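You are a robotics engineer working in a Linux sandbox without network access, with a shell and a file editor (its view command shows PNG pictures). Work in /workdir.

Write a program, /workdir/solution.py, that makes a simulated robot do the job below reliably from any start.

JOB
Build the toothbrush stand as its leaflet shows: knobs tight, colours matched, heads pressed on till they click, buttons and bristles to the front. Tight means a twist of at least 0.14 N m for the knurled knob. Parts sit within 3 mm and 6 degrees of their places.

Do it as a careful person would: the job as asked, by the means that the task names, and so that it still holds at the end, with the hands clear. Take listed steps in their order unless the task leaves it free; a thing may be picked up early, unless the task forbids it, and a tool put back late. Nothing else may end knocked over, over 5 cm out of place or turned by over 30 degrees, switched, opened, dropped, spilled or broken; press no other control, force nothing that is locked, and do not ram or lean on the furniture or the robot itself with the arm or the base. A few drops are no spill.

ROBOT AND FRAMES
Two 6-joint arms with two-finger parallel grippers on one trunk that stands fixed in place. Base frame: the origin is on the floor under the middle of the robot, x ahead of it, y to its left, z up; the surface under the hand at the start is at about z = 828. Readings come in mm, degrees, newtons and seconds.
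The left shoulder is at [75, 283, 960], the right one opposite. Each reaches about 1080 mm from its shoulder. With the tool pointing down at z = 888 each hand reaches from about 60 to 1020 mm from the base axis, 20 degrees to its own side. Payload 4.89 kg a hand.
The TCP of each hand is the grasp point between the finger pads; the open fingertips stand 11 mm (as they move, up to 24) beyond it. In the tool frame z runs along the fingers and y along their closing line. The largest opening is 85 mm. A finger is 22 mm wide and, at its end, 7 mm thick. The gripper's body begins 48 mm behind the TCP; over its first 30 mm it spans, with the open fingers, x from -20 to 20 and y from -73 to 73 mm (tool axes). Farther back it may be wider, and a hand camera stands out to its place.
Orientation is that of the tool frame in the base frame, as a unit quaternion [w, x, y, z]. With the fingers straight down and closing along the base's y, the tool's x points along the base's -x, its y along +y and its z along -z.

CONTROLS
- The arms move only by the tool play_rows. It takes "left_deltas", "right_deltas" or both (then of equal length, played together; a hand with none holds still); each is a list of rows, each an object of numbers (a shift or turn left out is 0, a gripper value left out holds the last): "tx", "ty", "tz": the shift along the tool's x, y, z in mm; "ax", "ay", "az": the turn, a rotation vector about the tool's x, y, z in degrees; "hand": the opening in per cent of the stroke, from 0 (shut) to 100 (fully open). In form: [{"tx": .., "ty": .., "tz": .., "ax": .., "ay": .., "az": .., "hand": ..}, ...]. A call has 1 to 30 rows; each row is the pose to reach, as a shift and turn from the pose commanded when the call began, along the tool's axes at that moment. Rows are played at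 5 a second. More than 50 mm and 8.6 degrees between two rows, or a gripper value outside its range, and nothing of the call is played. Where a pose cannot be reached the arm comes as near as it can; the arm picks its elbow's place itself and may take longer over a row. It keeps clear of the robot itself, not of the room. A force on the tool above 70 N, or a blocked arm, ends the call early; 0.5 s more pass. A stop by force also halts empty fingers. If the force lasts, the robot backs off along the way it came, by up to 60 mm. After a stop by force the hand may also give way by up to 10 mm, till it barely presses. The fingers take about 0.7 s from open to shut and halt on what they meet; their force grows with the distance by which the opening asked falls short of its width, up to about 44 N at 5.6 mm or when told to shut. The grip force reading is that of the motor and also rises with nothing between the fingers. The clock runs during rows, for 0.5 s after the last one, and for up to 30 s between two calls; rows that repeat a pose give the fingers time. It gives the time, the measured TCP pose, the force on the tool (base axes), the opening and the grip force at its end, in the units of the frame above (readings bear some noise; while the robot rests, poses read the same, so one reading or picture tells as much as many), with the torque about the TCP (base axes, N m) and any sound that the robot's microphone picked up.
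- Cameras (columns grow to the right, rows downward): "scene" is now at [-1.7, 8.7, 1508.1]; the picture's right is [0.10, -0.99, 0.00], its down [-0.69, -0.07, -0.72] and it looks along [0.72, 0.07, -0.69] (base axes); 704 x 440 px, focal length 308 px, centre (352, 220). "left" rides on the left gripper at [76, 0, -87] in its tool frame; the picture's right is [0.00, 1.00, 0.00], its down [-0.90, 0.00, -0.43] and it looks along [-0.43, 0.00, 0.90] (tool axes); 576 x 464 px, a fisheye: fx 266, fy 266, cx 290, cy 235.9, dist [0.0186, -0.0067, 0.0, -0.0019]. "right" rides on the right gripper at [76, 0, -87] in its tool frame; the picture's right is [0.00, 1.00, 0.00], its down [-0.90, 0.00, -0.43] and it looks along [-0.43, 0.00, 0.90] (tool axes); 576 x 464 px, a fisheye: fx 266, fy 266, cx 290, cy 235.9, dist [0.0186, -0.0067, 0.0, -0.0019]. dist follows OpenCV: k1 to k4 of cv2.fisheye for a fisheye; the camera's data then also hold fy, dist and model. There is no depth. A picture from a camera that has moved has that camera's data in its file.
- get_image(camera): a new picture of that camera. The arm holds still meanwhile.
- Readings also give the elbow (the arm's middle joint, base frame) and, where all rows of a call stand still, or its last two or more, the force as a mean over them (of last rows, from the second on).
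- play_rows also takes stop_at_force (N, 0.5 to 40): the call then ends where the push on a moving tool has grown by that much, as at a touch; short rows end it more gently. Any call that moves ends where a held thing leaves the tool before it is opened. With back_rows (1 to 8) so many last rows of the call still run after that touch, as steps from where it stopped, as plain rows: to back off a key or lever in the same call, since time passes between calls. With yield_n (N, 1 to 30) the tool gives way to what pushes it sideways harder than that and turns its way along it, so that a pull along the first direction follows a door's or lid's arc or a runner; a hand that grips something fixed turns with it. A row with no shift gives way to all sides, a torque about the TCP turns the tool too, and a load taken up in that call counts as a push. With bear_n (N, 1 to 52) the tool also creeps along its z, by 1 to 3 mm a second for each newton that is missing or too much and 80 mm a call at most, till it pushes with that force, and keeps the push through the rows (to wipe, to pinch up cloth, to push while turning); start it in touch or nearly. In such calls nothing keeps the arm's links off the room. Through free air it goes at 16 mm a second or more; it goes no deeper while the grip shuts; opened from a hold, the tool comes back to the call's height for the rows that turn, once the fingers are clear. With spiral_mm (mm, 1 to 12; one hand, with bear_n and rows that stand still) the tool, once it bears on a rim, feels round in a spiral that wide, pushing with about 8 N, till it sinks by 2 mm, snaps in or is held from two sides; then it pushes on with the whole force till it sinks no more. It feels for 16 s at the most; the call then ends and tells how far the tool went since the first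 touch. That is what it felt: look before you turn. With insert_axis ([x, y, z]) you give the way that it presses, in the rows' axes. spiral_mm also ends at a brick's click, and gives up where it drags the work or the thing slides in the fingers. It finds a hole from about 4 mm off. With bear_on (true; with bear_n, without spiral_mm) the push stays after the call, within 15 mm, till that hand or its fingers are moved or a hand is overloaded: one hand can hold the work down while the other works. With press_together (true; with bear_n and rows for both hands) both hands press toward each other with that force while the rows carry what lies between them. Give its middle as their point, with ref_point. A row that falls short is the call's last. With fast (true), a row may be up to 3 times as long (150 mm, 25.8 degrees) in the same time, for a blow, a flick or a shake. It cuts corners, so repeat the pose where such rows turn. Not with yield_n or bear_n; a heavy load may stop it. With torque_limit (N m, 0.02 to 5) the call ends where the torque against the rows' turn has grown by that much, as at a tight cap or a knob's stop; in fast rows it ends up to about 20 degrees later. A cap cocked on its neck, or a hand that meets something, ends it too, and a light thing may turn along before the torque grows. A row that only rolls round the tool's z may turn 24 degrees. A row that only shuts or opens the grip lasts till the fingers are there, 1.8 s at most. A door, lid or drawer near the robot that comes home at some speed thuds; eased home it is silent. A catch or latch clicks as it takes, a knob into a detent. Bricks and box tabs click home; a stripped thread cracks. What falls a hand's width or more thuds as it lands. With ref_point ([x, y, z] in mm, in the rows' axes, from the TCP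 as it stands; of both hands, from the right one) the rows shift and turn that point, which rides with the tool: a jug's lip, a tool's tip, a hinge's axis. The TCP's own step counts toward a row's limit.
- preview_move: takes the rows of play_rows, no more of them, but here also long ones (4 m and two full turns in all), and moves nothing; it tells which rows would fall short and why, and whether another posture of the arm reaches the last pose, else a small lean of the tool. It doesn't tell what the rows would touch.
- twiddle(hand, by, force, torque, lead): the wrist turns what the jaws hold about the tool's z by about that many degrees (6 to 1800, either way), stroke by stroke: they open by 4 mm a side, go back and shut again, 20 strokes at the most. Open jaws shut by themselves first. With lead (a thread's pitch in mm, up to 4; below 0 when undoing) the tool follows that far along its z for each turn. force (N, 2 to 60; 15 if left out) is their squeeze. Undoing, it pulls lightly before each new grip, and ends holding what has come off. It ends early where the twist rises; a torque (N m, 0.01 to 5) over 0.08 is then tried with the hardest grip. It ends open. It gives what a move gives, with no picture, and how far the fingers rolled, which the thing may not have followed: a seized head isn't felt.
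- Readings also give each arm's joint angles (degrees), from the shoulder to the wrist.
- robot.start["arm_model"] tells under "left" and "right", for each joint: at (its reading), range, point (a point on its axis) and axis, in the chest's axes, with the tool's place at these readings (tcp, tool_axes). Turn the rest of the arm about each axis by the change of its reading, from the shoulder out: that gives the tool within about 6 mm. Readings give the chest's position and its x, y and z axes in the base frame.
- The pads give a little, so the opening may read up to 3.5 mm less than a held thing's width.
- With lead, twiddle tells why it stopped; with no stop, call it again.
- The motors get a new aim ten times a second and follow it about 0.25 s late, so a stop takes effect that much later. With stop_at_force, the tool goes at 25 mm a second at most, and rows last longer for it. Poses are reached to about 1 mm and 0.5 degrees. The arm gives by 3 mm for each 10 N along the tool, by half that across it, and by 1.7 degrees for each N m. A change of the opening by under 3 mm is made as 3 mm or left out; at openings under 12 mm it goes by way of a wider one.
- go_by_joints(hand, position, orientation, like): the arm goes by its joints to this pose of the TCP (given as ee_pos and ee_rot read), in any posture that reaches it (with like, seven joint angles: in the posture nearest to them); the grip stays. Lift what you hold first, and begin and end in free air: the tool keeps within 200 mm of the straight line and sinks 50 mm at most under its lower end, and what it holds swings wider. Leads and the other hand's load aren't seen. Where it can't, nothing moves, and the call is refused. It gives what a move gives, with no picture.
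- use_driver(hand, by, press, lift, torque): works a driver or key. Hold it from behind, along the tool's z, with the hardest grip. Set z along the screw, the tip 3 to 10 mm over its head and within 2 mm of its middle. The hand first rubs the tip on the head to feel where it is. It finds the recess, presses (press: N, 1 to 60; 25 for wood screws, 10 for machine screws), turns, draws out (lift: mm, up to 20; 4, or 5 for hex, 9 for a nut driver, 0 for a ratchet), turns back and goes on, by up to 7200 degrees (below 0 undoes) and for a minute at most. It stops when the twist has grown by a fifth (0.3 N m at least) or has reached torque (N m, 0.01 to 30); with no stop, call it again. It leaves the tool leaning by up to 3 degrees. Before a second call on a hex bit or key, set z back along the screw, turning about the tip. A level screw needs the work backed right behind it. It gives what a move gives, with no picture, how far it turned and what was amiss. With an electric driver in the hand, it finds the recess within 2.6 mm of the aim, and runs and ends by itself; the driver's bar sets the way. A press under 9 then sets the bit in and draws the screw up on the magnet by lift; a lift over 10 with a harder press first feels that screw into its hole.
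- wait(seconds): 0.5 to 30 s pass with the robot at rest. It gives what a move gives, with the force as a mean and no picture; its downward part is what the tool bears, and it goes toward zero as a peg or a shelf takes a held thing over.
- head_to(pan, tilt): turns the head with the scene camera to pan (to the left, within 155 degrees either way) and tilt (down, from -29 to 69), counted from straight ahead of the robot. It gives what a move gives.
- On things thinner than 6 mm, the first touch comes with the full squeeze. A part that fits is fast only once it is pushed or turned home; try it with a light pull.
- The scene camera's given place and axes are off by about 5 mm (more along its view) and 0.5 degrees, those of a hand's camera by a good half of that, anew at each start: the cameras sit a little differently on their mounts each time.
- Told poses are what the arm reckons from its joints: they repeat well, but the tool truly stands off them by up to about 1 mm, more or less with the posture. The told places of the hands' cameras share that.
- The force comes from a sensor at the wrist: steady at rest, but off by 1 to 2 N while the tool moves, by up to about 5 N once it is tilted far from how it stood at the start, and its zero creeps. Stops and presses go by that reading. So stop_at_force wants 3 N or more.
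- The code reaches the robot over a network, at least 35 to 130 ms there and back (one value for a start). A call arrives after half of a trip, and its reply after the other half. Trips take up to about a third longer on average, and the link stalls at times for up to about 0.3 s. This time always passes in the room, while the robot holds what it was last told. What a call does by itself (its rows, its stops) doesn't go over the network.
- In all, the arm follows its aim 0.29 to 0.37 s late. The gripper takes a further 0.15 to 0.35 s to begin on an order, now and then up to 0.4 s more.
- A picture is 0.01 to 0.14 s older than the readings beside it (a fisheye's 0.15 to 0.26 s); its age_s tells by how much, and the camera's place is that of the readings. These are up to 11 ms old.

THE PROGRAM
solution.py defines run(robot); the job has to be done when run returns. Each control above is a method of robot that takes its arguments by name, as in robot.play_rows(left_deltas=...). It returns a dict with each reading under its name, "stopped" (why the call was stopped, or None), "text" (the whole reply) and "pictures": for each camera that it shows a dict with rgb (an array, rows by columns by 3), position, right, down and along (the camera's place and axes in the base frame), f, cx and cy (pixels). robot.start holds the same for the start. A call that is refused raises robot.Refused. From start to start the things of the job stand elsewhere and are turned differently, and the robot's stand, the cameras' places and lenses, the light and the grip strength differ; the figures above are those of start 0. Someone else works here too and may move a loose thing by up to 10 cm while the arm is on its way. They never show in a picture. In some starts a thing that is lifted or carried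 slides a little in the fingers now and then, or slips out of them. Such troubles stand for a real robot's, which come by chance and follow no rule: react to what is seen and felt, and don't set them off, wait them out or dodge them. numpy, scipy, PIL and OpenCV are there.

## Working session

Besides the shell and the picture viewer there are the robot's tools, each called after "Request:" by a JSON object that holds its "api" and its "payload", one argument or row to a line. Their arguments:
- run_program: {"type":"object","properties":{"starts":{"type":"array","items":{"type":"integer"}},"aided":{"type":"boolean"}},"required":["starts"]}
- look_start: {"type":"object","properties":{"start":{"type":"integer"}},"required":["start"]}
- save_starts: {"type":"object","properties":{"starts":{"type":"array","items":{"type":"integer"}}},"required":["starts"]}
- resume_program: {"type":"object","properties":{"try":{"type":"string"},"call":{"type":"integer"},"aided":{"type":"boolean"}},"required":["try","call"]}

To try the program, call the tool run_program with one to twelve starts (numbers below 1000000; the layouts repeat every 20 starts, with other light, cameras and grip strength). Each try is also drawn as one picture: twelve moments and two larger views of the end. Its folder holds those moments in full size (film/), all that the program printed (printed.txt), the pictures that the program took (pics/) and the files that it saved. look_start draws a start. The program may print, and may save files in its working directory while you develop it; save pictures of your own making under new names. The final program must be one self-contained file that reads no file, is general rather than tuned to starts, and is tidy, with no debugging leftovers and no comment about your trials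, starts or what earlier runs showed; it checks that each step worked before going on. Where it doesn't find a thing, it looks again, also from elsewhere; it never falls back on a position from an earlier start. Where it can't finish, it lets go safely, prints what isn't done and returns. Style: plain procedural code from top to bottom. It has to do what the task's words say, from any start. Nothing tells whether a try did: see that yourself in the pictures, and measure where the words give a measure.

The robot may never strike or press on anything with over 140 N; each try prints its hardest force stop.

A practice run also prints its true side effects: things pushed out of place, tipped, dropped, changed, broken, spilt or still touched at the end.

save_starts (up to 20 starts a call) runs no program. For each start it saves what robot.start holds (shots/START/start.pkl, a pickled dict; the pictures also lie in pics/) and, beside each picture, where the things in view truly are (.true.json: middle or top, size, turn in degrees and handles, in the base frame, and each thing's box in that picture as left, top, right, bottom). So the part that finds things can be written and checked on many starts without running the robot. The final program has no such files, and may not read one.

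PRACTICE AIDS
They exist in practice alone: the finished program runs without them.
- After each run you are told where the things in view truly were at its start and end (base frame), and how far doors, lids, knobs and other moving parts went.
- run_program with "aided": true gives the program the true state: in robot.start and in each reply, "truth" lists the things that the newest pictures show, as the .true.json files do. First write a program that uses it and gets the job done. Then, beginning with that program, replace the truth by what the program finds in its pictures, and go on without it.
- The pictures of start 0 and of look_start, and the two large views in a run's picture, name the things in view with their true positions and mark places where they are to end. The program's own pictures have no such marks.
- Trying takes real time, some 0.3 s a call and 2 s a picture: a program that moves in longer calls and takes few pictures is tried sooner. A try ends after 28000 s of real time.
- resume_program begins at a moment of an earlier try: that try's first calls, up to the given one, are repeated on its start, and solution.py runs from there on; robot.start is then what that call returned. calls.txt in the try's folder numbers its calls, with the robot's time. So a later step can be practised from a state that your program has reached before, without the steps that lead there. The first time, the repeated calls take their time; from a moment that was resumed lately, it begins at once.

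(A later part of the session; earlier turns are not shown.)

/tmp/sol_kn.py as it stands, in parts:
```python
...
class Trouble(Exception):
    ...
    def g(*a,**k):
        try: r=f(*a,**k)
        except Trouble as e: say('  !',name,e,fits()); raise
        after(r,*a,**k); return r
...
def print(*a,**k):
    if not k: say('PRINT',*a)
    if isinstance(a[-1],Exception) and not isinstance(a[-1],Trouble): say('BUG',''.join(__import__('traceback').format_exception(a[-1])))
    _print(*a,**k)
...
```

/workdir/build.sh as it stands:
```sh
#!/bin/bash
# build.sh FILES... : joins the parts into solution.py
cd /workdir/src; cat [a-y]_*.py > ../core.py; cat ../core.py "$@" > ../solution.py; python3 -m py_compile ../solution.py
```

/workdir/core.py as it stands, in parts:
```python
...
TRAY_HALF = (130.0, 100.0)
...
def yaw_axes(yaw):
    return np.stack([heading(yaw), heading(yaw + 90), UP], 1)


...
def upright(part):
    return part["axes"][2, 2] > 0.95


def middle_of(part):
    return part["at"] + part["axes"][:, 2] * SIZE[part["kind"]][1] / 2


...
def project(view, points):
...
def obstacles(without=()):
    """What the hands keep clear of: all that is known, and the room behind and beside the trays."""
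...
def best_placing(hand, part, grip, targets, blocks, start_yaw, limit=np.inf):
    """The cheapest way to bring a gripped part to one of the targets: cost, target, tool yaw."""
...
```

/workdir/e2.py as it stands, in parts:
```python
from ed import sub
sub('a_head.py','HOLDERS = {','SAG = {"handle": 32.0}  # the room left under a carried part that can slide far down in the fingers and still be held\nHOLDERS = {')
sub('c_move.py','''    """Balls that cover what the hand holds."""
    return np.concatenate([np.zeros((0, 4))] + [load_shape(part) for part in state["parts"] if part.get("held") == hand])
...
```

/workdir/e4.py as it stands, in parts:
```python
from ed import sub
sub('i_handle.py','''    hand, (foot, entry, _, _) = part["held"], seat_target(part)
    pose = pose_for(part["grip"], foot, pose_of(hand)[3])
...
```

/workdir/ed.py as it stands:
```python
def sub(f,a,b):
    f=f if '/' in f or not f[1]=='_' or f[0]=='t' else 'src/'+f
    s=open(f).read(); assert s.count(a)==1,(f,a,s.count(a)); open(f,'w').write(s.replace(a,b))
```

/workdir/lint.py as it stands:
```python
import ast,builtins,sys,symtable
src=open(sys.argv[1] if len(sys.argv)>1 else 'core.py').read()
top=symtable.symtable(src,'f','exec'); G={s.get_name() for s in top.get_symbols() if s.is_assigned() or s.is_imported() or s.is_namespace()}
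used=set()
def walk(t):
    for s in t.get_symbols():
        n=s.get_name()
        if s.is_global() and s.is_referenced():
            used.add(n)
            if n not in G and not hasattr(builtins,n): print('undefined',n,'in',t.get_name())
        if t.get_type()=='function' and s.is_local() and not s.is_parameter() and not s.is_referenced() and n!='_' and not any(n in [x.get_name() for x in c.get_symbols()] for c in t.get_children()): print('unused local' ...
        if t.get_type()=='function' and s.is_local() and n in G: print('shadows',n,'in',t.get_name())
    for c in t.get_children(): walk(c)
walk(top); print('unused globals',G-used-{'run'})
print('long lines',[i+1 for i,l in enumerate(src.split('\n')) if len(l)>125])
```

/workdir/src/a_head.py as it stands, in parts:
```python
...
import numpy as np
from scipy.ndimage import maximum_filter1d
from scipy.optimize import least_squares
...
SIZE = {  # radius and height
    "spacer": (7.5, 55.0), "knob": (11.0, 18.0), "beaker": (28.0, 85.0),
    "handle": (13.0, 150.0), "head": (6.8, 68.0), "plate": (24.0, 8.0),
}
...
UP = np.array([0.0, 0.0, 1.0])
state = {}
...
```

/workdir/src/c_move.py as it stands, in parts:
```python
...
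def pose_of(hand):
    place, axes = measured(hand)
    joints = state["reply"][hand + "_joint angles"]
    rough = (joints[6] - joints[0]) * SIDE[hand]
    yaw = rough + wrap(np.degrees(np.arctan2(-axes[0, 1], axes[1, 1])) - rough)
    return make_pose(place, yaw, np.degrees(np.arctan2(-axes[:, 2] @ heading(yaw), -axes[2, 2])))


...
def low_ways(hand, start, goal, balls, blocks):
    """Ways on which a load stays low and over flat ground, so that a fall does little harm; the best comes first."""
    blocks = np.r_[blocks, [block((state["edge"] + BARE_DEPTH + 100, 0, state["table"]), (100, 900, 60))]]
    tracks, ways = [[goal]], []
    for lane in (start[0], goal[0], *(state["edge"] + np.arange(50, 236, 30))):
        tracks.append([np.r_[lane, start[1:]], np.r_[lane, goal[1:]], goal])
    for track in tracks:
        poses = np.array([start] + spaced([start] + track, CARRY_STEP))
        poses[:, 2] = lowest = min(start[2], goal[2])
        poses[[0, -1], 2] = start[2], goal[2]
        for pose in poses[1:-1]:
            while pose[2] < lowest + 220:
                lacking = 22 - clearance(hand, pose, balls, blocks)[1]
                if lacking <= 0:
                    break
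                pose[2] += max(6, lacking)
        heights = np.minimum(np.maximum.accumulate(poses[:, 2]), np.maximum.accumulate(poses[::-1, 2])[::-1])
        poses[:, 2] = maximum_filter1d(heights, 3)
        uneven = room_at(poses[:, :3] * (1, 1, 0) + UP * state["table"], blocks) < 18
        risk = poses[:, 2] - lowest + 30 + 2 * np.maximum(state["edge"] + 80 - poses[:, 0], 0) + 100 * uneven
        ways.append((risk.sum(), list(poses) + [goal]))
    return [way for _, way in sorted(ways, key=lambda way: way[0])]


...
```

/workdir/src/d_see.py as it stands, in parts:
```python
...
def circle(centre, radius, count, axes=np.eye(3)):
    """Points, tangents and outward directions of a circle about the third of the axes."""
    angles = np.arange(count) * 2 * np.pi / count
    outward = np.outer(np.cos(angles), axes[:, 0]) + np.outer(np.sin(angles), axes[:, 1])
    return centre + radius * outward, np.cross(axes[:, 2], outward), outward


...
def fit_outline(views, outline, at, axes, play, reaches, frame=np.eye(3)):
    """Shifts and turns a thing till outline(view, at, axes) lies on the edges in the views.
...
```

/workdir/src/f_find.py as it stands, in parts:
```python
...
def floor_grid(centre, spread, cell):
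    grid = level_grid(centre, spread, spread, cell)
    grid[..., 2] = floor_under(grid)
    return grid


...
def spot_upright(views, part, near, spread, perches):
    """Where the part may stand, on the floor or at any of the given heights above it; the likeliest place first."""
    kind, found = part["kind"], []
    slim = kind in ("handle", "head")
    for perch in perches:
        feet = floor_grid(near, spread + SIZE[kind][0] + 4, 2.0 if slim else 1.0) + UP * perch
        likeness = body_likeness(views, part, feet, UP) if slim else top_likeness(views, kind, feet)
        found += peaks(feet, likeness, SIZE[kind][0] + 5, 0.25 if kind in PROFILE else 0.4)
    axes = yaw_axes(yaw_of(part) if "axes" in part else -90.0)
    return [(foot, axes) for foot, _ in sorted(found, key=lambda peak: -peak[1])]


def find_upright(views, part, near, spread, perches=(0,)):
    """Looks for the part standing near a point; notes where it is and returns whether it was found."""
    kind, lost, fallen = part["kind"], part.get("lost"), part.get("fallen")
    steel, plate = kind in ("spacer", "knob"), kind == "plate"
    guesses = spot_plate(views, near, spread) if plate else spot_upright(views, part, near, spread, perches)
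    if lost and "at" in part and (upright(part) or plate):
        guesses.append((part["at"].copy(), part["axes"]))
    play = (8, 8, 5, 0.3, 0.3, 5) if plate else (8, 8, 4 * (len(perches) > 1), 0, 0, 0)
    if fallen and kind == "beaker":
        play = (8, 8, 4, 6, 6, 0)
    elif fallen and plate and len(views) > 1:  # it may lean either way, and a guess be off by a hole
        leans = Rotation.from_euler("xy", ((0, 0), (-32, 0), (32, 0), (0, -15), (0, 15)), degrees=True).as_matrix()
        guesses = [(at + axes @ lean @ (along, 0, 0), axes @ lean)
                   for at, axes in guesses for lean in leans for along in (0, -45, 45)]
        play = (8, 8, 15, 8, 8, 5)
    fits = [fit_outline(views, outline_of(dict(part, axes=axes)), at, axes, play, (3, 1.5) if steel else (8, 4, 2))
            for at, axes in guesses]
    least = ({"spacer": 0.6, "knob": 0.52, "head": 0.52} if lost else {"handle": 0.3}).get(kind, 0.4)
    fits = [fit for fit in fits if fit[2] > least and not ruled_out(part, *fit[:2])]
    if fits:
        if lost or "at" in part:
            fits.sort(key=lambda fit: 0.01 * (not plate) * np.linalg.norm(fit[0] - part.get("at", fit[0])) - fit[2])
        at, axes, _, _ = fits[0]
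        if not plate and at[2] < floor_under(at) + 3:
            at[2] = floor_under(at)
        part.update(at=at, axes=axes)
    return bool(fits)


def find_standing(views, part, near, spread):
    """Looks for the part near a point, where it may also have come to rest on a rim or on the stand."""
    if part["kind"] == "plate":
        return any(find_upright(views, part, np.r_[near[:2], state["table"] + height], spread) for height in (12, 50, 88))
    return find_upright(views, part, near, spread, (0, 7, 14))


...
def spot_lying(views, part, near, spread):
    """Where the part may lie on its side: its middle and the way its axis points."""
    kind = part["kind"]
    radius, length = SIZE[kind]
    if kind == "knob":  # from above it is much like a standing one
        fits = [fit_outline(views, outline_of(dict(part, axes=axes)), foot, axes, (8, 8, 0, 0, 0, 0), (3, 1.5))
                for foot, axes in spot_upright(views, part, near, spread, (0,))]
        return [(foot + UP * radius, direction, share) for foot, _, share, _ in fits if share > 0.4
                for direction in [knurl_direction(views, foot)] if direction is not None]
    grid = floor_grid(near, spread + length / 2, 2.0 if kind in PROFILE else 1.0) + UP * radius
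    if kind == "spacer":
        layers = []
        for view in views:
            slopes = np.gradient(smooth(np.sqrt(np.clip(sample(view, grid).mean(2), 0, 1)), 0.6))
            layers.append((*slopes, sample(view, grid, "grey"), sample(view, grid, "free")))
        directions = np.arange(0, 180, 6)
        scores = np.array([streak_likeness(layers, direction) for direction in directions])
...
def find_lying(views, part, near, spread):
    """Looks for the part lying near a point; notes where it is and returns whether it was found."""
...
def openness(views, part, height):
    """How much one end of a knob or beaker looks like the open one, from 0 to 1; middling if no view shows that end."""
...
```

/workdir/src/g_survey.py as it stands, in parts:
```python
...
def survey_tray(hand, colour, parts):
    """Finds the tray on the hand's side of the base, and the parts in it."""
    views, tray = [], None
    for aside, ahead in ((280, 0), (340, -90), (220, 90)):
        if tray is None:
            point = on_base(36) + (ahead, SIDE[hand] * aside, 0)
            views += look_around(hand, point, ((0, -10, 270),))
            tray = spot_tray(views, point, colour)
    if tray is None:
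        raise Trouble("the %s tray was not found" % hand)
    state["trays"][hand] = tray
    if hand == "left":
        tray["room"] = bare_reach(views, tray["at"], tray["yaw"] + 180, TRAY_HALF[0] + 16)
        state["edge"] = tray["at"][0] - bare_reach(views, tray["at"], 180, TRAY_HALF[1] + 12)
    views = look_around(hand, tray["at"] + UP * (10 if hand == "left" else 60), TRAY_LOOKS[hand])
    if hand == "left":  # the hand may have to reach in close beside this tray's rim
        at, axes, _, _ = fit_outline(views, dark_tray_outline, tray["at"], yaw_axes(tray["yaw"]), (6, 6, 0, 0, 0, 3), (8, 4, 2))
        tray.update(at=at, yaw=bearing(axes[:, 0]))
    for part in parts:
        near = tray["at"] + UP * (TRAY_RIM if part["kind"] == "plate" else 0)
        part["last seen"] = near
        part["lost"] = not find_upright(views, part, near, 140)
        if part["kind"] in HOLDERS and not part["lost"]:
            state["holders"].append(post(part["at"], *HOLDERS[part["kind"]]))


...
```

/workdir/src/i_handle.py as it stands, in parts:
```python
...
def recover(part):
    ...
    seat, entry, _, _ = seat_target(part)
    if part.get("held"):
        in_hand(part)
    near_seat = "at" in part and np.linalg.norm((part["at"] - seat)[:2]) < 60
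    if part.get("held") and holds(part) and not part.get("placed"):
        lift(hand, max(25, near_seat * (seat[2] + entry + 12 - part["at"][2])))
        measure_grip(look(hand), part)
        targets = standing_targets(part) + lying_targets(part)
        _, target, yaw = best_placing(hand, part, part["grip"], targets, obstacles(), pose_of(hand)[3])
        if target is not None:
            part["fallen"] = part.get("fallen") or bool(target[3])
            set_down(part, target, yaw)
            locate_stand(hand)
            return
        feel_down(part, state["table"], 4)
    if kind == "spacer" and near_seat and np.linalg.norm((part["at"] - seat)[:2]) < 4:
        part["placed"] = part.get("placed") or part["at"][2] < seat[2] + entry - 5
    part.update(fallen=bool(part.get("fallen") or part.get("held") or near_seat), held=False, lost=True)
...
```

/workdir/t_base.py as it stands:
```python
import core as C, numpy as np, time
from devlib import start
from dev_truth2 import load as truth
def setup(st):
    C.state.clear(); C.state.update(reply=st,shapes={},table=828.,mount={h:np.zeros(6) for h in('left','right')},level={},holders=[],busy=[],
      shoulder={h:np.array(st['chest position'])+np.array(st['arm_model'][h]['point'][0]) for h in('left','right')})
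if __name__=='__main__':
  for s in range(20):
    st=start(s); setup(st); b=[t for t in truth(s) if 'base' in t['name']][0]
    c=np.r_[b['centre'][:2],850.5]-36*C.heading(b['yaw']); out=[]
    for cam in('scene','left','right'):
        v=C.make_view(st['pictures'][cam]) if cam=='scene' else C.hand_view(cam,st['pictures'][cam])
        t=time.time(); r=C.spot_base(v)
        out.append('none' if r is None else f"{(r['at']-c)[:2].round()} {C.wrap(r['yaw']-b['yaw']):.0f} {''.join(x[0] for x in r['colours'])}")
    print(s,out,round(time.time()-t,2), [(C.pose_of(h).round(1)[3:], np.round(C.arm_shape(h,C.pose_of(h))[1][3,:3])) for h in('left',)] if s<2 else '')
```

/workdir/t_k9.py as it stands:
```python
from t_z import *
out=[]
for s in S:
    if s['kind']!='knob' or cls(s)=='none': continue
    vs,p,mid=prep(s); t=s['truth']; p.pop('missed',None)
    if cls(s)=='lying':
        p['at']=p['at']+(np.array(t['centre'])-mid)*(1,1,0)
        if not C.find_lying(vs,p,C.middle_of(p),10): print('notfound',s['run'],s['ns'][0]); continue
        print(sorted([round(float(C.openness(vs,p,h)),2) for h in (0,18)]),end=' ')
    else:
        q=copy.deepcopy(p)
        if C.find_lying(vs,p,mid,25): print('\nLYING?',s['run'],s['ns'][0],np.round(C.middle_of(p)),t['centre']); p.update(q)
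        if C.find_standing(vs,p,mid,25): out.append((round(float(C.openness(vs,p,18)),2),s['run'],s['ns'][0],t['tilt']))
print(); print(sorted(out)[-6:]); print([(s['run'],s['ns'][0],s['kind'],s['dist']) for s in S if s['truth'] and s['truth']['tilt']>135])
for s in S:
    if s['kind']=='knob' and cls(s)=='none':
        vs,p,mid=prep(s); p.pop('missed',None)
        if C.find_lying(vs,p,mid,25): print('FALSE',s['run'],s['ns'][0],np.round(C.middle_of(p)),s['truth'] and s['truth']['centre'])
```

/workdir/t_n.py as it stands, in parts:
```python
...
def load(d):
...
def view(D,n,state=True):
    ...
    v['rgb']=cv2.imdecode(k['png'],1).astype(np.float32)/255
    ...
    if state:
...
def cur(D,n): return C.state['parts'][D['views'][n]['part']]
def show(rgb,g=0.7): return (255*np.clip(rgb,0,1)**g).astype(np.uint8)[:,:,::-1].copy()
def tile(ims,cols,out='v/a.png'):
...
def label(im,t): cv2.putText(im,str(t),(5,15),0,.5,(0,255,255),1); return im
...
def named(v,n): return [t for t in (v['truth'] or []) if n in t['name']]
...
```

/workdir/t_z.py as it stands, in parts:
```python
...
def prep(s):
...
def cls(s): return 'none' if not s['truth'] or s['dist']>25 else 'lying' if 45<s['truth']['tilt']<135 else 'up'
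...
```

```bash
cd /workdir; for s in 280 284; do echo == $s; grep -h "DROPPED\|examined\|Mishap\|no drop\|FLIP\|dark" runs/051_start$s/out.txt | cut -c1-150 | head -24; done; echo == 281; sed -n '/DROPPED/,$p' runs/051_start281/out.txt | grep -v " stand \|poise\|roll\| find \| inspect\|down 4\|  > " | cut -c1-190 | head -48
```

```text
== 280
 233.8 DROPPED knob 4 [([625.0, 428.0, 841.0], -94.0, 0), ([700.0, 405.0, 843.0], 48.0, 86)]
 265.3   dark 0 0.38
 265.3   dark 18.0 0.22
 265.3  examined True err [0.5, -1.0, 0.3] yaw 176.2 lean 90.0/86 [-0.7, 0.72, 0.0]
 327.8   dark 0 0.3
 327.8   dark 18.0 0.04
 327.8  examined True err [-0.6, -0.8, 0.3] yaw 135.2 lean 0.0/0 [-0.0, 0.0, 1.0]
 410.7   dark 0 0.3
 410.7   dark 18.0 0.03
 410.7  examined True err [-0.6, -0.4, 0.3] yaw 4.0 lean 0.0/0 [-0.0, 0.0, 1.0]
== 284
 240.1   dark 0 0.3
 240.1   dark 18.0 0.03
 240.1  examined True err [-0.1, 0.2, 0.7] yaw -170.0 lean 0.0/0 [-0.0, -0.0, 1.0]
 300.2 DROPPED knob 4 [([754.0, 244.0, 843.0], -92.0, 86), ([857.0, 76.0, 927.0], 134.0, 0)]
 331.1   dark 0 0.12
 331.1   dark 18.0 0.42
 331.1  examined True err [1.2, 1.7, 0.7] yaw -174.5 lean 90.0/86 [-1.0, -0.06, -0.0]
 393.9   dark 0 0.3
 393.9   dark 18.0 0.04
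 393.9  examined True err [-0.6, 0.3, 0.7] yaw 178.1 lean 0.0/0 [-0.0, 0.0, 1.0]
== 281
 262.7 DROPPED knob 4 [([672.0, 377.0, 843.0], 87.0, 86), ([719.0, 164.0, 927.0], -38.0, 0)]
 262.7 INSTALL knob 106.0 cpu 14
 293.1  lying knob False [673.0, 378.3, 832.0]  err [1.0, 1.3, -2.0] yaw -175.3 lean 0.0/86 0.34(61) v52
 293.1   dark 0 0.3
 293.1   dark 18.0 0.16
 293.1  examined True err [1.2, 0.8, -2.0] yaw -175.3 lean 0.0/86 [-0.0, 0.0, 1.0]
 293.1  plan ('left', [673.0, 378.0, 859.0, 2.0, 0.0], 0, [690.0, -46.0, 919.0], 0)
 303.0  took True [673.5, 378.0, 858.8, 1.3, 0.1] F=[-0.3, 0.8, 0.2] op=22.1
 315.8  grip [0.1, 0.1, 23.7] err [1.1, 0.9, 1.0] yaw -174.8 lean 0.4/86 0.47(9) v53
 319.4  grip [0.1, 0.1, 23.5] err [1.3, 0.6, 1.9] yaw -175.8 lean 0.4/87 0.53(10) v54
 363.7 PRINT Mishap: the knob does not go into its place
 363.7 RECOVER [687.5, -44.4, 952.2, -0.1, 0.0] F=[-0.1, 0.3, -0.1] op=21.6
 366.6  grip [0.1, 0.1, 23.4] err [1.8, -0.3, 1.7] yaw -176.7 lean 0.4/87 0.37(7) v55
 391.2  lying knob False 0.0   0.35(38) 0.34(37) 0.22(24) 0.43(46) 0.23(25) 0.15(16) v61
 402.4  lying knob False 0.0   0.54(58) 0.40(42) 0.60(43) 0.28(30) 0.29(31) 0.38(41) v64
 433.9  lying knob False [716.7, 161.2, 921.3]  err [-2.3, -2.8, 3.3] yaw -51.7 lean 0.0/0 0.43(77) 0.24(44) v72
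 433.9  examined False err [-2.3, -2.8, 3.3] yaw -51.7 lean 0.0/0 [-0.0, 0.0, 1.0]
 433.9  lying knob False [716.7, 161.2, 921.3]  err [-2.3, -2.8, 3.3] yaw -51.7 lean 0.0/0 0.42(30) 0.37(40) 0.23(25) 0.25(27) 0.31(34) 0.13(14) v72
 446.6  lying knob False 0.0   0.32(35) 0.20(22) 0.43(46) 0.25(27) 0.36(39) 0.42(45) v75
 461.9  lying knob False 0.0   0.75(81) 0.63(68) 0.53(57) 0.56(61) 0.47(51) 0.41(44) v78
 473.1  lying knob False 0.0   0.41(44) 0.41(44) 0.36(28) 0.44(47) v81
 487.4  lying knob False 0.0   0.42(45) 0.31(27) 0.22(24) 0.21(23) 0.26(28) 0.33(36) v84
 518.7  lying knob False [714.6, 164.9, 921.1]  err [-4.4, 0.9, 3.1] yaw -51.7 lean 0.0/0 0.43(78) 0.27(48) v92
 518.7  examined False err [-4.4, 0.9, 3.1] yaw -51.7 lean 0.0/0 [0.0, -0.0, 1.0]
 518.7  lying knob False [714.6, 164.9, 921.1]  err [-4.4, 0.9, 3.1] yaw -51.7 lean 0.0/0 0.56(61) 0.38(41) 0.31(34) 0.34(37) 0.36(39) 0.30(32) v92
 534.6  lying knob False 0.0   0.66(71) 0.67(72) 0.45(49) 0.28(30) 0.39(42) 0.71(77) v95
 545.7  lying knob False 0.0    v98
 560.2  lying knob False 0.0   0.27(29) 0.42(30) 0.35(31) 0.38(30) v101
 572.0  lying knob False 0.0   0.32(35) 0.41(44) 0.28(30) 0.22(24) v104
 584.4  lying knob False 0.0   0.39(42) 0.19(21) 0.40(43) 0.21(23) 0.12(13) 0.45(49) v107
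 588.7 PRINT Not done: knob, blue handle, pink handle, green handle, orange handle, blue head, pink head, green head, orange head, beaker
 588.7 END
```

```bash
cd /workdir && sed -n '/ 363.7 PRINT/,/ 433.9  examined/p' runs/051_start281/out.txt | cut -c1-200; cat > t_k11.py <<'EOF'
from t_n import *
D=load('051_start281'); ims=[]
for n in (55,56,57,58,59,60,61,62,63,64,73,74):
    v=view(D,n); t=[t for t in named(v,'knob') if t['centre'][1]<50]; print(n,v['tag'],[(k['centre'],k['tilt']) for k in t])
    c=np.array([671,-46,925.]); px=C.project(v,c[None])[0]; im=cv2.resize(show(v['rgb']),None,fx=3,fy=3,interpolation=cv2.INTER_CUBIC)
    x,y=np.clip(px*3,150,np.array(im.shape[1::-1])-150).astype(int); ims.append(label(im[y-150:y+150,x-150:x+150].copy(),n))
tile(ims,6)
EOF
python t_k11.py
```

```text
 363.7 PRINT Mishap: the knob does not go into its place
 363.7 RECOVER [687.5, -44.4, 952.2, -0.1, 0.0] F=[-0.1, 0.3, -0.1] op=21.6
 366.6  grip [0.1, 0.1, 23.4] err [1.8, -0.3, 1.7] yaw -176.7 lean 0.4/87 0.37(7) v55
 369.5  down 4 N left 99.6 [688.1, -44.4, 951.0, -0.1, -0.0] F=[-0.3, 0.4, 0.4] op=21.6
 374.8  stand True [704.9, 58.6, 850.5] -98.17 0.72(135) 0.72(135)
 381.0  inspect knob False False [-1.9, 1.9, 8.6] err [17.0, 1.6, 14.6] yaw 147.3 lean 0.4/180 z -4.2 0.39(42) v58
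 391.2  find knob False 0.0  0.15(16) 0.22(24) 0.19(20) 0.36(39) 0.33(36) 0.16(17) v61
 391.2  lying knob False 0.0   0.35(38) 0.34(37) 0.22(24) 0.43(46) 0.23(25) 0.15(16) v61
 402.4  find knob False 0.0  0.59(64) 0.49(53) 0.42(45) 0.31(34) 0.62(67) 0.32(35) v64
 402.4  lying knob False 0.0   0.54(58) 0.40(42) 0.60(43) 0.28(30) 0.29(31) 0.38(41) v64
 413.4  find knob True [716.7, 161.2, 921.3] err [-2.3, -2.8, 3.3] yaw -51.7 lean 0.0/0 0.69(50) 0.65(48) 0.58(42) 0.31(34) 0.23(25) 0.55(59) v67
 433.9  lying knob False [716.7, 161.2, 921.3]  err [-2.3, -2.8, 3.3] yaw -51.7 lean 0.0/0 0.43(77) 0.24(44) v72
 433.9  find knob False [716.7, 161.2, 921.3] err [-2.3, -2.8, 3.3] yaw -51.7 lean 0.0/0 0.77(138) 0.69(125) 0.25(45) 0.23(42) 0.23(42) 0.71(128) v72
 433.9  examined False err [-2.3, -2.8, 3.3] yaw -51.7 lean 0.0/0 [-0.0, 0.0, 1.0]
55 recover/recover [([686.0, -44.0, 961.0], 87)]
56 look_around/locate_stand [([671.0, -46.0, 922.0], 180)]
57 look_around/recover [([671.0, -46.0, 922.0], 180)]
58 look_around/recover [([671.0, -46.0, 922.0], 180)]
59 look_around/search [([671.0, -46.0, 922.0], 180)]
60 look_around/search [([671.0, -46.0, 922.0], 180)]
61 look_around/search [([671.0, -46.0, 922.0], 180)]
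62 look_around/search [([671.0, -46.0, 922.0], 180)]
63 look_around/search [([671.0, -46.0, 922.0], 180)]
64 look_around/search [([671.0, -46.0, 922.0], 180)]
73 look_around/search [([671.0, -46.0, 922.0], 180)]
74 look_around/search [([671.0, -46.0, 922.0], 180)]
```

View /workdir/v/a.png

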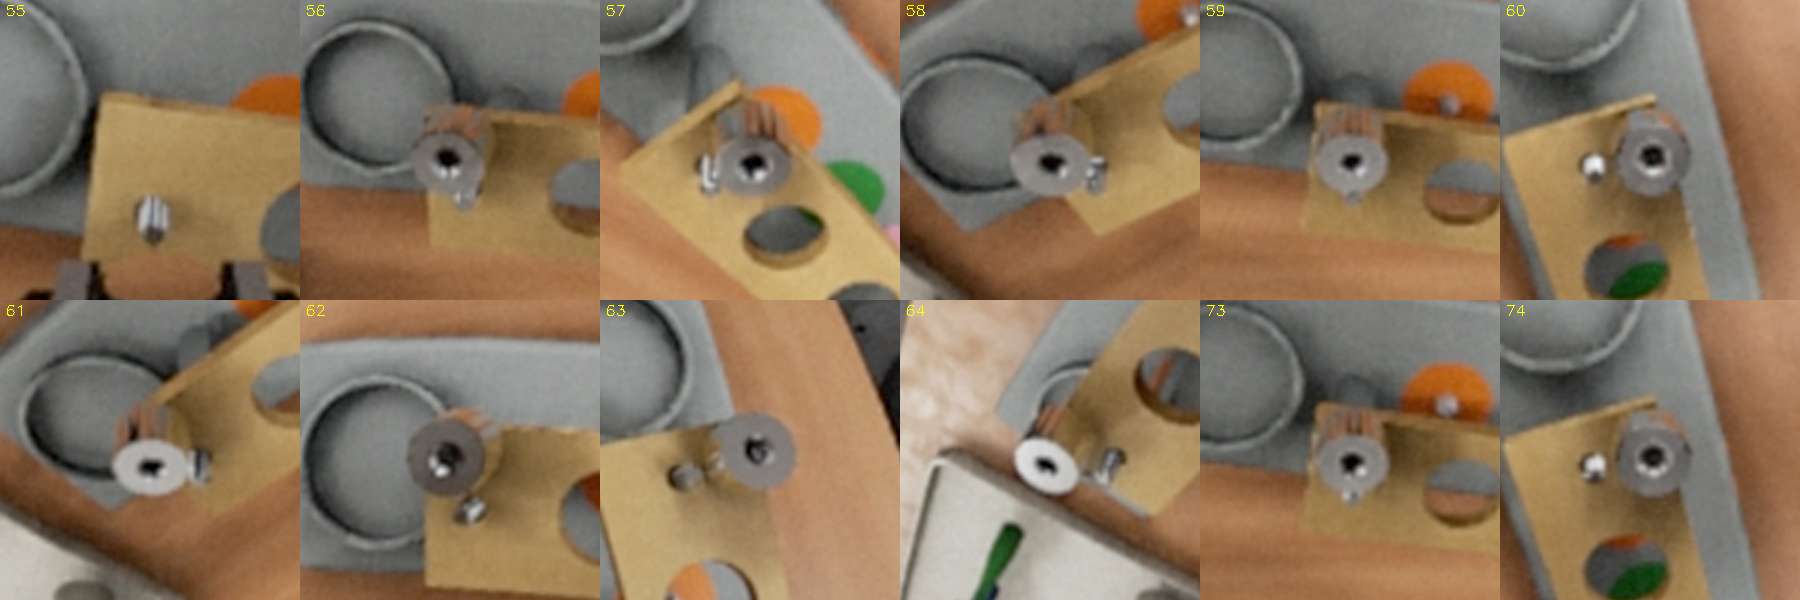

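```bash
cd /workdir && python - <<'EOF'
from ed import sub
sub('a_head.py','import maximum_filter1d','import maximum_filter')
sub('c_move.py','maximum_filter1d(heights, 3)','maximum_filter(heights, 3)')
sub('f_find.py','''    for perch in perches:
        feet = floor_grid(near, spread + SIZE[kind][0] + 4, 2.0 if slim else 1.0) + UP * perch
''','''    floor = floor_grid(near, spread + SIZE[kind][0] + 4, 2.0 if slim else 1.0)
    levels = [floor + UP * perch for perch in perches]
    if kind in ("spacer", "knob") and len(perches) > 1:  # it may overhang the edge of the base or the plate
        levels.append(np.dstack([floor[..., :2], maximum_filter(floor[..., 2], 25)]))
    for feet in levels:
''')
sub('f_find.py','in fits if share > 0.4\n','in fits if share > 0.28\n')
sub('i_handle.py','''        _, target, yaw = best_placing(hand, part, part["grip"], targets, obstacles(), pose_of(hand)[3])
''','''        longer = part["grip"][0] + 3 * UP, part["grip"][1]  # the fingertips may well touch down with it
        _, target, yaw = best_placing(hand, part, longer, targets, obstacles(), pose_of(hand)[3])
''')
EOF
./build.sh dev.txt; cat > t_k12.py <<'EOF'
from t_n import *
import time
D=load('051_start281'); C.state.update(edge=D['edge'],holders=D['holders'],busy=[])
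for ns,near,spread in (((59,60,61),(688,-44,868),150),((62,63,64),(700,-20,868),150),((56,57,58),(671,-46,922),25),((48,49,50,51,52),(672,377,843),25)):
    vs=[view(D,n) for n in ns]; p=cur(D,ns[0]); p['lost']=True; near=np.array(near,float); t=time.time()
    G=C.spot_upright(vs,p,near,spread,(0,7,14)); print([np.round(g[0]).tolist() for g in G[:5]])
    print(C.find_lying(vs,p,near,spread),p.get('at'),C.find_standing(vs,p,near,spread),p.get('at'),round(time.time()-t,1))
    if 'at' in p: print(C.openness(vs,p,18))
EOF
python t_k12.py; python t_k9.py | grep -v "^$\|047_start274"
```

```text
[[671.0, -45.0, 914.0], [676.0, 121.0, 858.0], [674.0, 121.0, 865.0], [656.0, 1.0, 865.0], [658.0, 0.0, 858.0]]
False None False None 1.3
[[671.0, -46.0, 914.0], [711.0, 115.0, 914.0], [711.0, 115.0, 914.0], [705.0, 76.0, 914.0], [705.0, 76.0, 914.0]]
False None False None 1.3
[[671.0, -46.0, 914.0], [646.0, -32.0, 851.0], [648.0, -16.0, 851.0], [680.0, -6.0, 914.0], [645.0, -52.0, 851.0]]
False [687.98782099 -44.41537592 927.57127974] False [687.98782099 -44.41537592 927.57127974] 0.1
0.040898368
[[673.0, 378.0, 832.0], [673.0, 378.0, 832.0], [672.0, 378.0, 839.0]]
True [664.46337575 378.06836973 843.01822058] True [673.0754255  378.04883288 832.01822055] 0.1
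0.17006472
[0.04, 0.5] [0.15, 0.2] [0.06, 0.23] [0.08, 0.3] [0.05, 0.44] [0.05, 0.42] [0.06, 0.38] [0.06, 0.38] 
[0.08, 0.5] [0.07, 0.71] [0.1, 0.53] [0.08, 0.76] [0.1, 0.67] [0.12, 0.45] [0.18, 0.97] [0.04, 0.05] [0.18, 0.72] [0.13, 0.82] [0.03, 0.56] [0.04, 0.37] 
[(0.07, '032_start151', 40, 0), (0.08, '043_start240', 50, 0), (0.09, '032_start213', 54, 0), (0.1, '040_start223', 39, 0), (0.12, '032_start213', 46, 0), (0.21, '028_start125', 61, 0)]
[('047_start272', 44, 'spacer', np.float64(1.1217380744863854)), ('050_start279', 66, 'knob', np.float64(91.75842027530975)), ('050_start279', 80, 'knob', np.float64(177.9422326344938))]
FALSE 047_start271 210 [680.   4. 839.] [679.0, 4.0, 839.0]
```

```bash
cd /workdir && sed -n '/^def find_edges/,$p' src/d_see.py | sed -n 1,215p
```

```text
def find_edges(view, strand, reach):
    """Looks across a strand for its edge in the picture.

    Returns the directions searched, how far off the edge lies, where it was found and where
    the strand is in sight at all.
    """
    points, tangents, outward, inside, outside = strand
    normals = unit(np.cross(tangents, points - view["place"]))
    normals *= np.sign((normals * outward).sum(1, keepdims=True) + 1e-9)
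    step = np.linalg.norm(points - view["place"], axis=1).mean() / view["focal"][0] / 4
    half = int(reach / step) + 1
    steps = np.arange(-half - 14, half + 15) * step
    grid = points[:, None] + normals[:, None] * steps[None, :, None]
    rgb = cv2.blur(sample(view, grid), (3, 1))
    tried, rows = np.arange(14, 2 * half + 15), np.arange(len(points))[:, None]
    step_over = rgb[:, tried + 5] - rgb[:, tried - 5]
    if inside in ("dark", None):
        contrast = step_over.mean(2) if inside else np.linalg.norm(step_over, axis=2)
        merit = np.ones_like(contrast)
    else:
        within = cv2.blur(shade(rgb, inside).astype(np.float32), (9, 1))
        beyond = 1 - within if outside is None else cv2.blur(shade(rgb, outside).astype(np.float32), (9, 1))
        contrast = np.linalg.norm(step_over, axis=2)
        merit = within[:, tried - 7] * beyond[:, tried + 7]
    best = ((merit * np.minimum(contrast, 0.3)) * (1 - 0.3 * np.abs(steps[tried]) / reach)).argmax(1)[:, None]
    near = best + 14 + np.arange(-9, 10)
    light = np.maximum(rgb, 0) ** 1.6  # the lens blurs light, not pixel values
    change = light[rows, best + 24] - light[rows, best + 4]
    slope = ((light[rows, near + 1] - light[rows, near - 1]) * change).sum(2)
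    weight = np.maximum(slope - 0.4 * slope.max(1, keepdims=True), 0) + 1e-9
    in_sight = sample(view, points[None], "free")[0] > 0.5
    found = in_sight & (merit[rows, best][:, 0] > 0.3) & (contrast[rows, best][:, 0] > 0.04)
    return normals, (weight * steps[near]).sum(1) / weight.sum(1), found, in_sight


def fit_outline(views, outline, at, axes, play, reaches, frame=np.eye(3)):
    """Shifts and turns a thing till outline(view, at, axes) lies on the edges in the views.

    play tells how far it may well shift along, and turn about, the axes of the frame.
    Returns its place, its axes, the share of the outline in sight that fits, and how many points do.
    """
    firmness = 1 / np.maximum(np.r_[play[:3], np.radians(play[3:]), EDGE_BLEED], 1e-4) ** 2
    total = np.zeros(7)
    for reach in reaches:
        rows, misses, pixel, sighted = [], [], [], 0
        for view in views:
            for strand in outline(view, at, axes):
                if len(strand[0]):
                    normals, offsets, found, in_sight = find_edges(view, strand, reach)
                    bleeds = np.full(len(found), strand[3] not in ("dark", None))
                    rows.append(np.c_[normals @ frame, np.cross(strand[0] - at, normals) @ frame, bleeds][found])
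                    misses.append(offsets[found])
                    pixel.append(np.linalg.norm(strand[0][found] - view["place"], axis=1) / view["focal"][0])
                    sighted += in_sight.sum()
        if sum(map(len, misses)) < 6:
            return at, axes, 0.0, 0
        rows, misses, pixel = np.concatenate(rows), np.concatenate(misses), np.concatenate(pixel)
        move = np.zeros(7)
        for scale in (1.0, 0.5, 0.3, 0.2, 0.2):
            weight = 1 / (1 + ((misses - rows @ move) / np.maximum(scale * reach, 0.4 * pixel)) ** 2) / pixel ** 2
            move = np.linalg.solve(rows.T @ (weight[:, None] * rows) + np.diag(firmness),
                                   rows.T @ (weight * misses) - firmness * total)
        total[:6] += move[:6]
        at, axes = at + frame @ move[:3], Rotation.from_rotvec(frame @ move[3:6]).as_matrix() @ axes
    fitting = int((np.abs(misses - rows @ move) < 0.25 + 0.7 * pixel).sum())
    return at, axes, fitting / sighted, fitting


def wall_edges(view, at, axes, sides, height, top_colour, side_colour):
    """Of each upright wall the upper or the lower edge, whichever borders on the background."""
    points, tangents, outward = np.moveaxis(np.array(sides, float), 1, 0) @ axes.T
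    hidden = ((view["place"] - at - points) * outward).sum(1) < 0
    return [(at + points[which] + level * axes[:, 2], tangents[which], outward[which], colour, None)
            for which, level, colour in ((hidden, height, top_colour), (~hidden, 0, side_colour))]


def dark_tray_outline(view, at, axes):
    sides = [((along, side * TRAY_HALF[1], 0), (1, 0, 0), (0, side, 0)) for along in range(-112, 113, 8) for side in (-1, 1)]
    sides += [((side * TRAY_HALF[0], across, 0), (0, 1, 0), (side, 0, 0)) for across in range(-80, 81, 8) for side in (-1, 1)]
    return wall_edges(view, at, axes, sides, TRAY_RIM, "black", "black")


def plate_outline(view, at, axes):
    sides = [((along, side * 24.0, 0), (1, 0, 0), (0, side, 0)) for along in range(-112, 113, 7) for side in (-1, 1)]
    sides += [((side * 120.0, across, 0), (0, 1, 0), (side, 0, 0)) for across in range(-18, 19, 3) for side in (-1, 1)]
    for along in DISCS:
        rim, tangents, outward = circle(np.array([along, 0, 0]), PLATE_HOLE, 24)
        sides += list(zip(rim, tangents, -outward))
    return wall_edges(view, at, axes, sides, SIZE["plate"][1], "bamboo", "warm")


def disc_outline(centre, colour):
    """On the grey base, any warm shade will do for orange."""
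    return circle(centre, DISC_RADIUS, 48) + (colour.replace("orange", "warm"), "grey")


def stand_outline(view, at, axes):
    """The discs on the base, or the plate once it hides them."""
    if parts_of("plate", placed=True):
        return plate_outline(view, at + SIZE["spacer"][1] * axes[:, 2], axes)
    return [disc_outline(at + along * axes[:, 0], colour) for along, colour in zip(DISCS, state["base"]["colours"])]


def limbs(view, at, axes, profile, lowest):
    """The two edges along which a turned shape bends out of sight."""
    profile, axis, sight = np.array(profile, float), axes[:, 2], view["place"] - at
    heights = np.linspace(lowest + 2, profile[-1, 0] - 2, 20)
    radii = np.interp(heights, *profile.T)
    slopes = np.interp(heights + 0.5, *profile.T) - np.interp(heights - 0.5, *profile.T)
    aside = sight - (sight @ axis) * axis
    cosine = (radii - slopes * (heights - sight @ axis)) / (np.linalg.norm(aside) + 1e-6)
    shown = np.tile(np.abs(cosine) < 1, 2)
    heights, radii, slopes, cosine = (np.tile(row, 2)[shown, None] for row in (heights, radii, slopes, cosine))
    sides = np.repeat([-1, 1], 20)[shown, None]
    outward = cosine * unit(aside) + sides * np.sqrt(1 - cosine ** 2) * np.cross(axis, unit(aside))
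    return at + heights * axis + radii * outward, axis + slopes * outward, outward


def arc(view, at, axes, height, radius, near, way=0):
    """The near or the far part of a circle round a turned shape; outward is along its axis if way is given."""
    points, tangents, outward = circle(at + height * axes[:, 2], radius, 36, axes)
    keep = (((view["place"] - points) * outward).sum(1) > 0) == near
    return points[keep], tangents[keep], (0 * outward + way * axes[:, 2] if way else outward)[keep]


def outline_of(part):
    """The function that gives a part's outline as seen in a view."""
    kind, colour = part["kind"], part.get("colour", "teal")
    radius, height = SIZE[kind]

    def outline(view, at, axes):
        seen = view, at, axes
        if kind == "spacer":
            top = at + height * axes[:, 2]
            return [circle(top, 7.8, 32, axes) + (None, None), circle(top, 4.0, 16, axes) + ("dark", None)]
        if kind == "knob" and part.get("lost"):  # its top is a mirror, and may look like anything
            return [circle(at + height * axes[:, 2], 9.0, 36, axes) + (None, None)]
        if kind == "knob":
            return [arc(*seen, height, 9.0, False) + ("grey", None)]
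        whole = kind != "handle" or part.get("held") or not upright(part)
        strands = [limbs(*seen, PROFILE[kind], 10 * (kind == "handle") if whole else 66) + (colour, None)]
        if kind == "beaker":  # from close by, its glossy sides only mirror what is around
            strands = [] if part.get("held") else strands
            strands += [arc(*seen, height, 25.3, True) + ("dark", None), arc(*seen, height, radius, False) + (colour, None),
                        arc(*seen, 0, radius, True, -1) + (None, None)]
        if kind == "head":
            strands.append(arc(*seen, 1.8, 5.8, True, -1) + (colour, None))
        if kind == "handle":
            strands.append(arc(*seen, 129.2, 9.6, True, 1) + (colour, "grey"))
            strands.append(arc(*seen, 130.6, 9.2, False) + ("grey", None))
            if whole:  # both edges of the light ring above its foot
                strands.append(arc(*seen, 10.4, radius, True, -1) + ("dark", None))
                strands.append(arc(*seen, 5.5, 13.6, True, 1) + ("dark", None))
        return strands

    return plate_outline if kind == "plate" else outline


def brush_outline(view, at, axes):
    """The round brush at the top of a head, which points to the head's front."""
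    seen = view, at + axes @ BRUSH_AT, axes[:, [0, 2, 1]] * (1, 1, -1)
    radius, length = BRUSH_SIZE
    return [limbs(*seen, ((0, radius), (length, radius)), 0) + (None, None),
            arc(*seen, length, radius, (view["place"] - at) @ axes[:, 1] > 0, 1) + (None, None)]


def label_outline(view, at, axes):
    """A handle's button, and the long edges of the light label round it."""
    strands = [circle(at + axes @ BUTTON_AT, BUTTON_RADIUS, 14, axes[:, [2, 0, 1]]) + ("dark", None)]
    heights = np.arange(72, 101, 2)
    for side in (-1, 1):
        way = axes @ heading(side * LABEL_HALF_ANGLE - 90)
        if unit((view["place"] - at) * (1, 1, 0)) @ way > 0.5:
            along, outward = (np.tile(row, (len(heights), 1)) for row in (axes[:, 2], side * np.cross(way, axes[:, 2])))
            strands.append((at + 13.3 * way + heights[:, None] * along, along, outward, "dark", None))
    return strands


# ---------------------------------------------------------------- finding the base

def spot_base(view):
    """Looks for four coloured discs in a row on grey; returns the base or None."""
    grid = level_grid((720, 20, state["table"] + BASE_THICK), 330, 480, 3.0)
    rgb, free = sample(view, grid), sample(view, grid, "free")
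    colours = {name: smooth(shade(rgb, name) * free, 2) for name in COLOURS}
    coloured, grey = np.max(list(colours.values()), 0), smooth(shade(rgb, "grey") * free, 1)
    known = state.get("base", {}).get("colours")
    probes = [(colours[known[number]] if known else coloured, along + dx, dy)
              for number, along in enumerate(DISCS) for dx, dy in ((-8, 0), (8, 0), (0, -8), (0, 8))]
    probes += [(grey, along, across) for along in (-100, -45, 0, 45, 100, 140, 180) for across in (-30, 30)]
    at, yaw, score = match(grid, probes, range(0, 360, 2))
    base = {"at": at, "yaw": wrap(yaw)}
    spots = [np.round((at + along * heading(yaw) - grid[0, 0])[:2] / 3).astype(int) for along in DISCS]
    spots = np.clip(spots, 0, np.array(grey.shape) - 1)
    base["colours"] = known or [max(COLOURS, key=lambda name: colours[name][i, j]) for i, j in spots]
    return base if score > 0.6 and len(set(base["colours"])) == 4 else None


def fit_mount(hand, views):
    """Finds how the camera sits on its mount, and where the base is, from views of the discs."""
    base, error = dict(state["base"]), state["mount"][hand]
    for reaches in ((8, 4, 2), (3, 1.5)):
        seen = []
        for view in views:
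            view = mounted(view, error)
            for along, colour in zip(DISCS, base["colours"]):
                centre, _, _, count = fit_outline(
                    [view], lambda view, at, axes: [disc_outline(at, colour)],
                    base["at"] + along * heading(base["yaw"]), np.eye(3), (20, 20, 10, 0, 0, 0), reaches)
                if count > 32:
                    seen.append((view, along, project(view, centre)))
        if len(seen) < 2.5 * len(views):
            return False

        def misses(q):
```

```bash
cd /workdir && python - <<'EOF'
from ed import sub
sub('d_see.py','''        if kind == "knob" and part.get("lost"):''','''        if kind == "knob" and axes[2, 2] < 0:  # hole up
            return [circle(at, 10.6, 36, axes) + (None, None), circle(at, 3.2, 12, axes) + ("dark", None)]
        if kind == "knob" and part.get("lost"):''')
sub('f_find.py','''    if lost and "at" in part and (upright(part) or plate):
''','''    if lost and kind == "knob":
        guesses += [(at + UP * SIZE[kind][1], axes * (1, -1, -1)) for at, axes in guesses]
    if lost and "at" in part and (upright(part) or plate):
''')
EOF
./build.sh dev.txt; cat >> t_k12.py <<'EOF'
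vs=[view(D,n) for n in (59,60,61)]
for R in (10,10.3,10.6,11):
  for r in (2.5,3,3.5):
    o=lambda view,at,axes:[C.circle(at, R, 36, axes) + (None, None), C.circle(at, r, 12, axes) + ("dark", None)]
    f=C.fit_outline(vs,o,np.array([671,-45,932.]),np.diag([1,-1,-1.]),(8,8,4,0,0,0),(3,1.5)); print(R,r,np.round(f[0],1),round(f[2],2),end=' | ')
  print()
EOF
python t_k12.py; python t_k9.py | grep -v "^$\|047_start274"; python t_z.py | grep knob | cut -c1-100 | grep -v "^knob lying"
```

```text
[[671.0, -45.0, 914.0], [676.0, 121.0, 858.0], [674.0, 121.0, 865.0], [656.0, 1.0, 865.0], [658.0, 0.0, 858.0]]
False None True [670.92863903 -46.11664204 931.64759176] 1.5
0.3
[[671.0, -46.0, 914.0], [711.0, 115.0, 914.0], [711.0, 115.0, 914.0], [705.0, 76.0, 914.0], [705.0, 76.0, 914.0]]
False None True [671.45291456 -45.68068157 931.39362927] 1.5
0.3
[[671.0, -46.0, 914.0], [646.0, -32.0, 851.0], [648.0, -16.0, 851.0], [680.0, -6.0, 914.0], [645.0, -52.0, 851.0]]
False [687.98782099 -44.41537592 927.57127974] True [671.04067427 -45.76847963 931.31738041] 0.1
0.3
[[673.0, 378.0, 832.0], [673.0, 378.0, 832.0], [672.0, 378.0, 839.0]]
True [664.46337575 378.06836973 843.01822058] True [673.0754255  378.04883288 832.01822055] 0.1
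0.17006472
10 2.5 [670.6 -45.8 932.5] 0.76 | 10 3 [670.6 -45.9 932.3] 0.85 | 10 3.5 [670.6 -45.8 932.2] 0.85 | 
10.3 2.5 [670.7 -45.8 932.2] 0.74 | 10.3 3 [670.8 -45.9 932. ] 0.83 | 10.3 3.5 [670.8 -46.  932. ] 0.88 | 
10.6 2.5 [671.  -46.  931.8] 0.74 | 10.6 3 [670.9 -46.1 931.7] 0.81 | 10.6 3.5 [670.9 -46.1 931.6] 0.89 | 
11 2.5 [671.3 -46.2 931.2] 0.69 | 11 3 [671.1 -46.3 931.1] 0.78 | 11 3.5 [671.1 -46.3 931.1] 0.83 | 
[0.04, 0.5] [0.15, 0.2] [0.06, 0.23] [0.08, 0.3] [0.05, 0.44] [0.05, 0.42] [0.06, 0.38] [0.06, 0.38] 
[0.08, 0.5] [0.07, 0.71] [0.1, 0.53] [0.08, 0.76] [0.1, 0.67] [0.12, 0.45] [0.18, 0.97] [0.04, 0.05] [0.18, 0.72] [0.13, 0.82] [0.03, 0.56] [0.04, 0.37] 
[(0.07, '032_start151', 40, 0), (0.08, '043_start240', 50, 0), (0.09, '032_start213', 54, 0), (0.1, '040_start223', 39, 0), (0.12, '032_start213', 46, 0), (0.21, '028_start125', 61, 0)]
[('047_start272', 44, 'spacer', np.float64(1.1217380744863854)), ('050_start279', 66, 'knob', np.float64(91.75842027530975)), ('050_start279', 80, 'knob', np.float64(177.9422326344938))]
FALSE 047_start271 210 [680.   4. 839.] [679.0, 4.0, 839.0]
knob none 028_start125 69 True 0.76 False 0 None
knob none 047_start271 210 False 0.61 False 0.46 1
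knob none 050_start279 66 True 0.72 False 0 None
knob up 046_start267 96 False 0.8 False 0 None
knob up 046_start267 155 False 0.74 False 0 None
knob up 046_start267 168 False 0.82 False 0 None
knob up 047_start271 141 False 0.75 False 0 None
knob up 047_start271 184 False 0.76 False 0 None
knob up 047_start274 71 True 0.81 True 0.48 29
knob up 047_start274 79 True 0.75 True 0.53 29
knob up 047_start274 87 True 0.75 True 0.55 29
knob up 047_start274 95 True 0.83 True 0.53 29
knob up 047_start274 103 True 0.81 True 0.53 29
knob up 047_start274 111 True 0.75 True 0.53 29
knob up 047_start274 119 True 0.79 True 0.5 29
knob up 047_start274 127 True 0.78 True 0.49 29
knob up 047_start274 135 True 0.79 True 0.46 29
knob up 047_start274 143 True 0.78 True 0.5 29
knob up 047_start274 151 True 0.82 True 0.48 29
knob up 047_start274 159 True 0.81 True 0.49 29
knob up 050_start280 63 False 0.73 False 0 None
knob up 050_start280 74 False 0.78 False 0 None
knob up 050_start281 109 False 0.79 False 0 None
knob up 050_start281 120 False 0.78 False 0 None
```

```bash
cd /workdir && python - <<'EOF'
from ed import sub
sub('d_see.py','circle(at, 3.2, 12, axes)','circle(at, 3.5, 12, axes)')
EOF
./build.sh dev.txt; cat > t_k13.py <<'EOF'
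from t_z import *
n=0
for s in S:
    if s['kind']!='knob' or cls(s)=='lying': continue
    vs,p,mid=prep(s)
    if C.find_standing(vs,p,mid,25):
        t=s['truth']; e=np.linalg.norm(C.middle_of(p)-t['centre']) if t else None; n+=1
        if e is None or e>2.5 or p['axes'][2,2]<0: print(s['run'],s['ns'][0],cls(s),np.round(C.middle_of(p)),t and (t['centre'],t['tilt']),p['axes'][2,2],[round(float(C.openness(vs,p,h)),2) for h in (0,18)])
print(n)
EOF
python t_k13.py; python lint.py | grep -v "unused local\|shadows"; awk 'length>125{print FILENAME": "FNR": "length}' src/[a-y]_*.py
```

```text
050_start279 66 none [737. 238. 923.] ([738.0, 238.0, 922.0], 180) -0.9999999999999512 [0.63, 0.3]
51
unused globals set()
long lines [618, 1269]
src/d_see.py: 206: 126
src/g_survey.py: 51: 128
```

```bash
cd /workdir && sed -n 206p src/d_see.py && python - <<'EOF'
from ed import sub
sub('d_see.py','''    sides = [((along, side * TRAY_HALF[1], 0), (1, 0, 0), (0, side, 0)) for along in range(-112, 113, 8) for side in (-1, 1)]
    sides += [((side * TRAY_HALF[0], across, 0), (0, 1, 0), (side, 0, 0)) for across in range(-80, 81, 8) for side in (-1, 1)]
''','''    length, width = TRAY_HALF
    sides = [((along, side * width, 0), (1, 0, 0), (0, side, 0)) for along in range(-112, 113, 8) for side in (-1, 1)]
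    sides += [((side * length, across, 0), (0, 1, 0), (side, 0, 0)) for across in range(-80, 81, 8) for side in (-1, 1)]
''')
sub('g_survey.py','''        at, axes, _, _ = fit_outline(views, dark_tray_outline, tray["at"], yaw_axes(tray["yaw"]), (6, 6, 0, 0, 0, 3), (8, 4, 2))
''','''        at, axes, _, _ = fit_outline(views, dark_tray_outline, tray["at"], yaw_axes(tray["yaw"]),
                                     (6, 6, 0, 0, 0, 3), (8, 4, 2))
''')
EOF
./build.sh dev.txt; cp -r src old/src19; (timeout 300 python t_mock.py 7 0.12 2>&1 | tail -2; grep -c BUG /tmp/mock/out7.txt) & (cd /workdir; timeout 300 python t_mock.py 12 0.12 2>&1 | tail -2; grep -c BUG /tmp/mock/out12.txt); wait; rm -f out.txt
```

```text
    sides += [((side * TRAY_HALF[0], across, 0), (0, 1, 0), (side, 0, 0)) for across in range(-80, 81, 8) for side in (-1, 1)]
Mishap: the orange handle is not seen to be home
The stand is built.
0
Mishap: the fingers missed the blue head
Not done: beaker
0
```

```bash
cd /workdir && for s in 7 12; do tail -2 /tmp/mock/out$s.txt | head -1; done; sed -n '/INSTALL beaker/,$p' /tmp/mock/out12.txt | grep "PRINT\|plan\|INSTALL" | cut -c1-140 | head -30
```

```text
 513.0 PRINT Not done: beaker
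 342.0 PRINT The stand is built.
 329.0 INSTALL beaker 159.0 cpu 31
 329.0  plan ('right', [555.0, 261.0, 905.0, 31.0, 0.0], 60, [625.0, 19.0, 850.0], 0)
 340.0 INSTALL green handle 22.5 cpu 34
 342.0 PRINT The stand is built.
```

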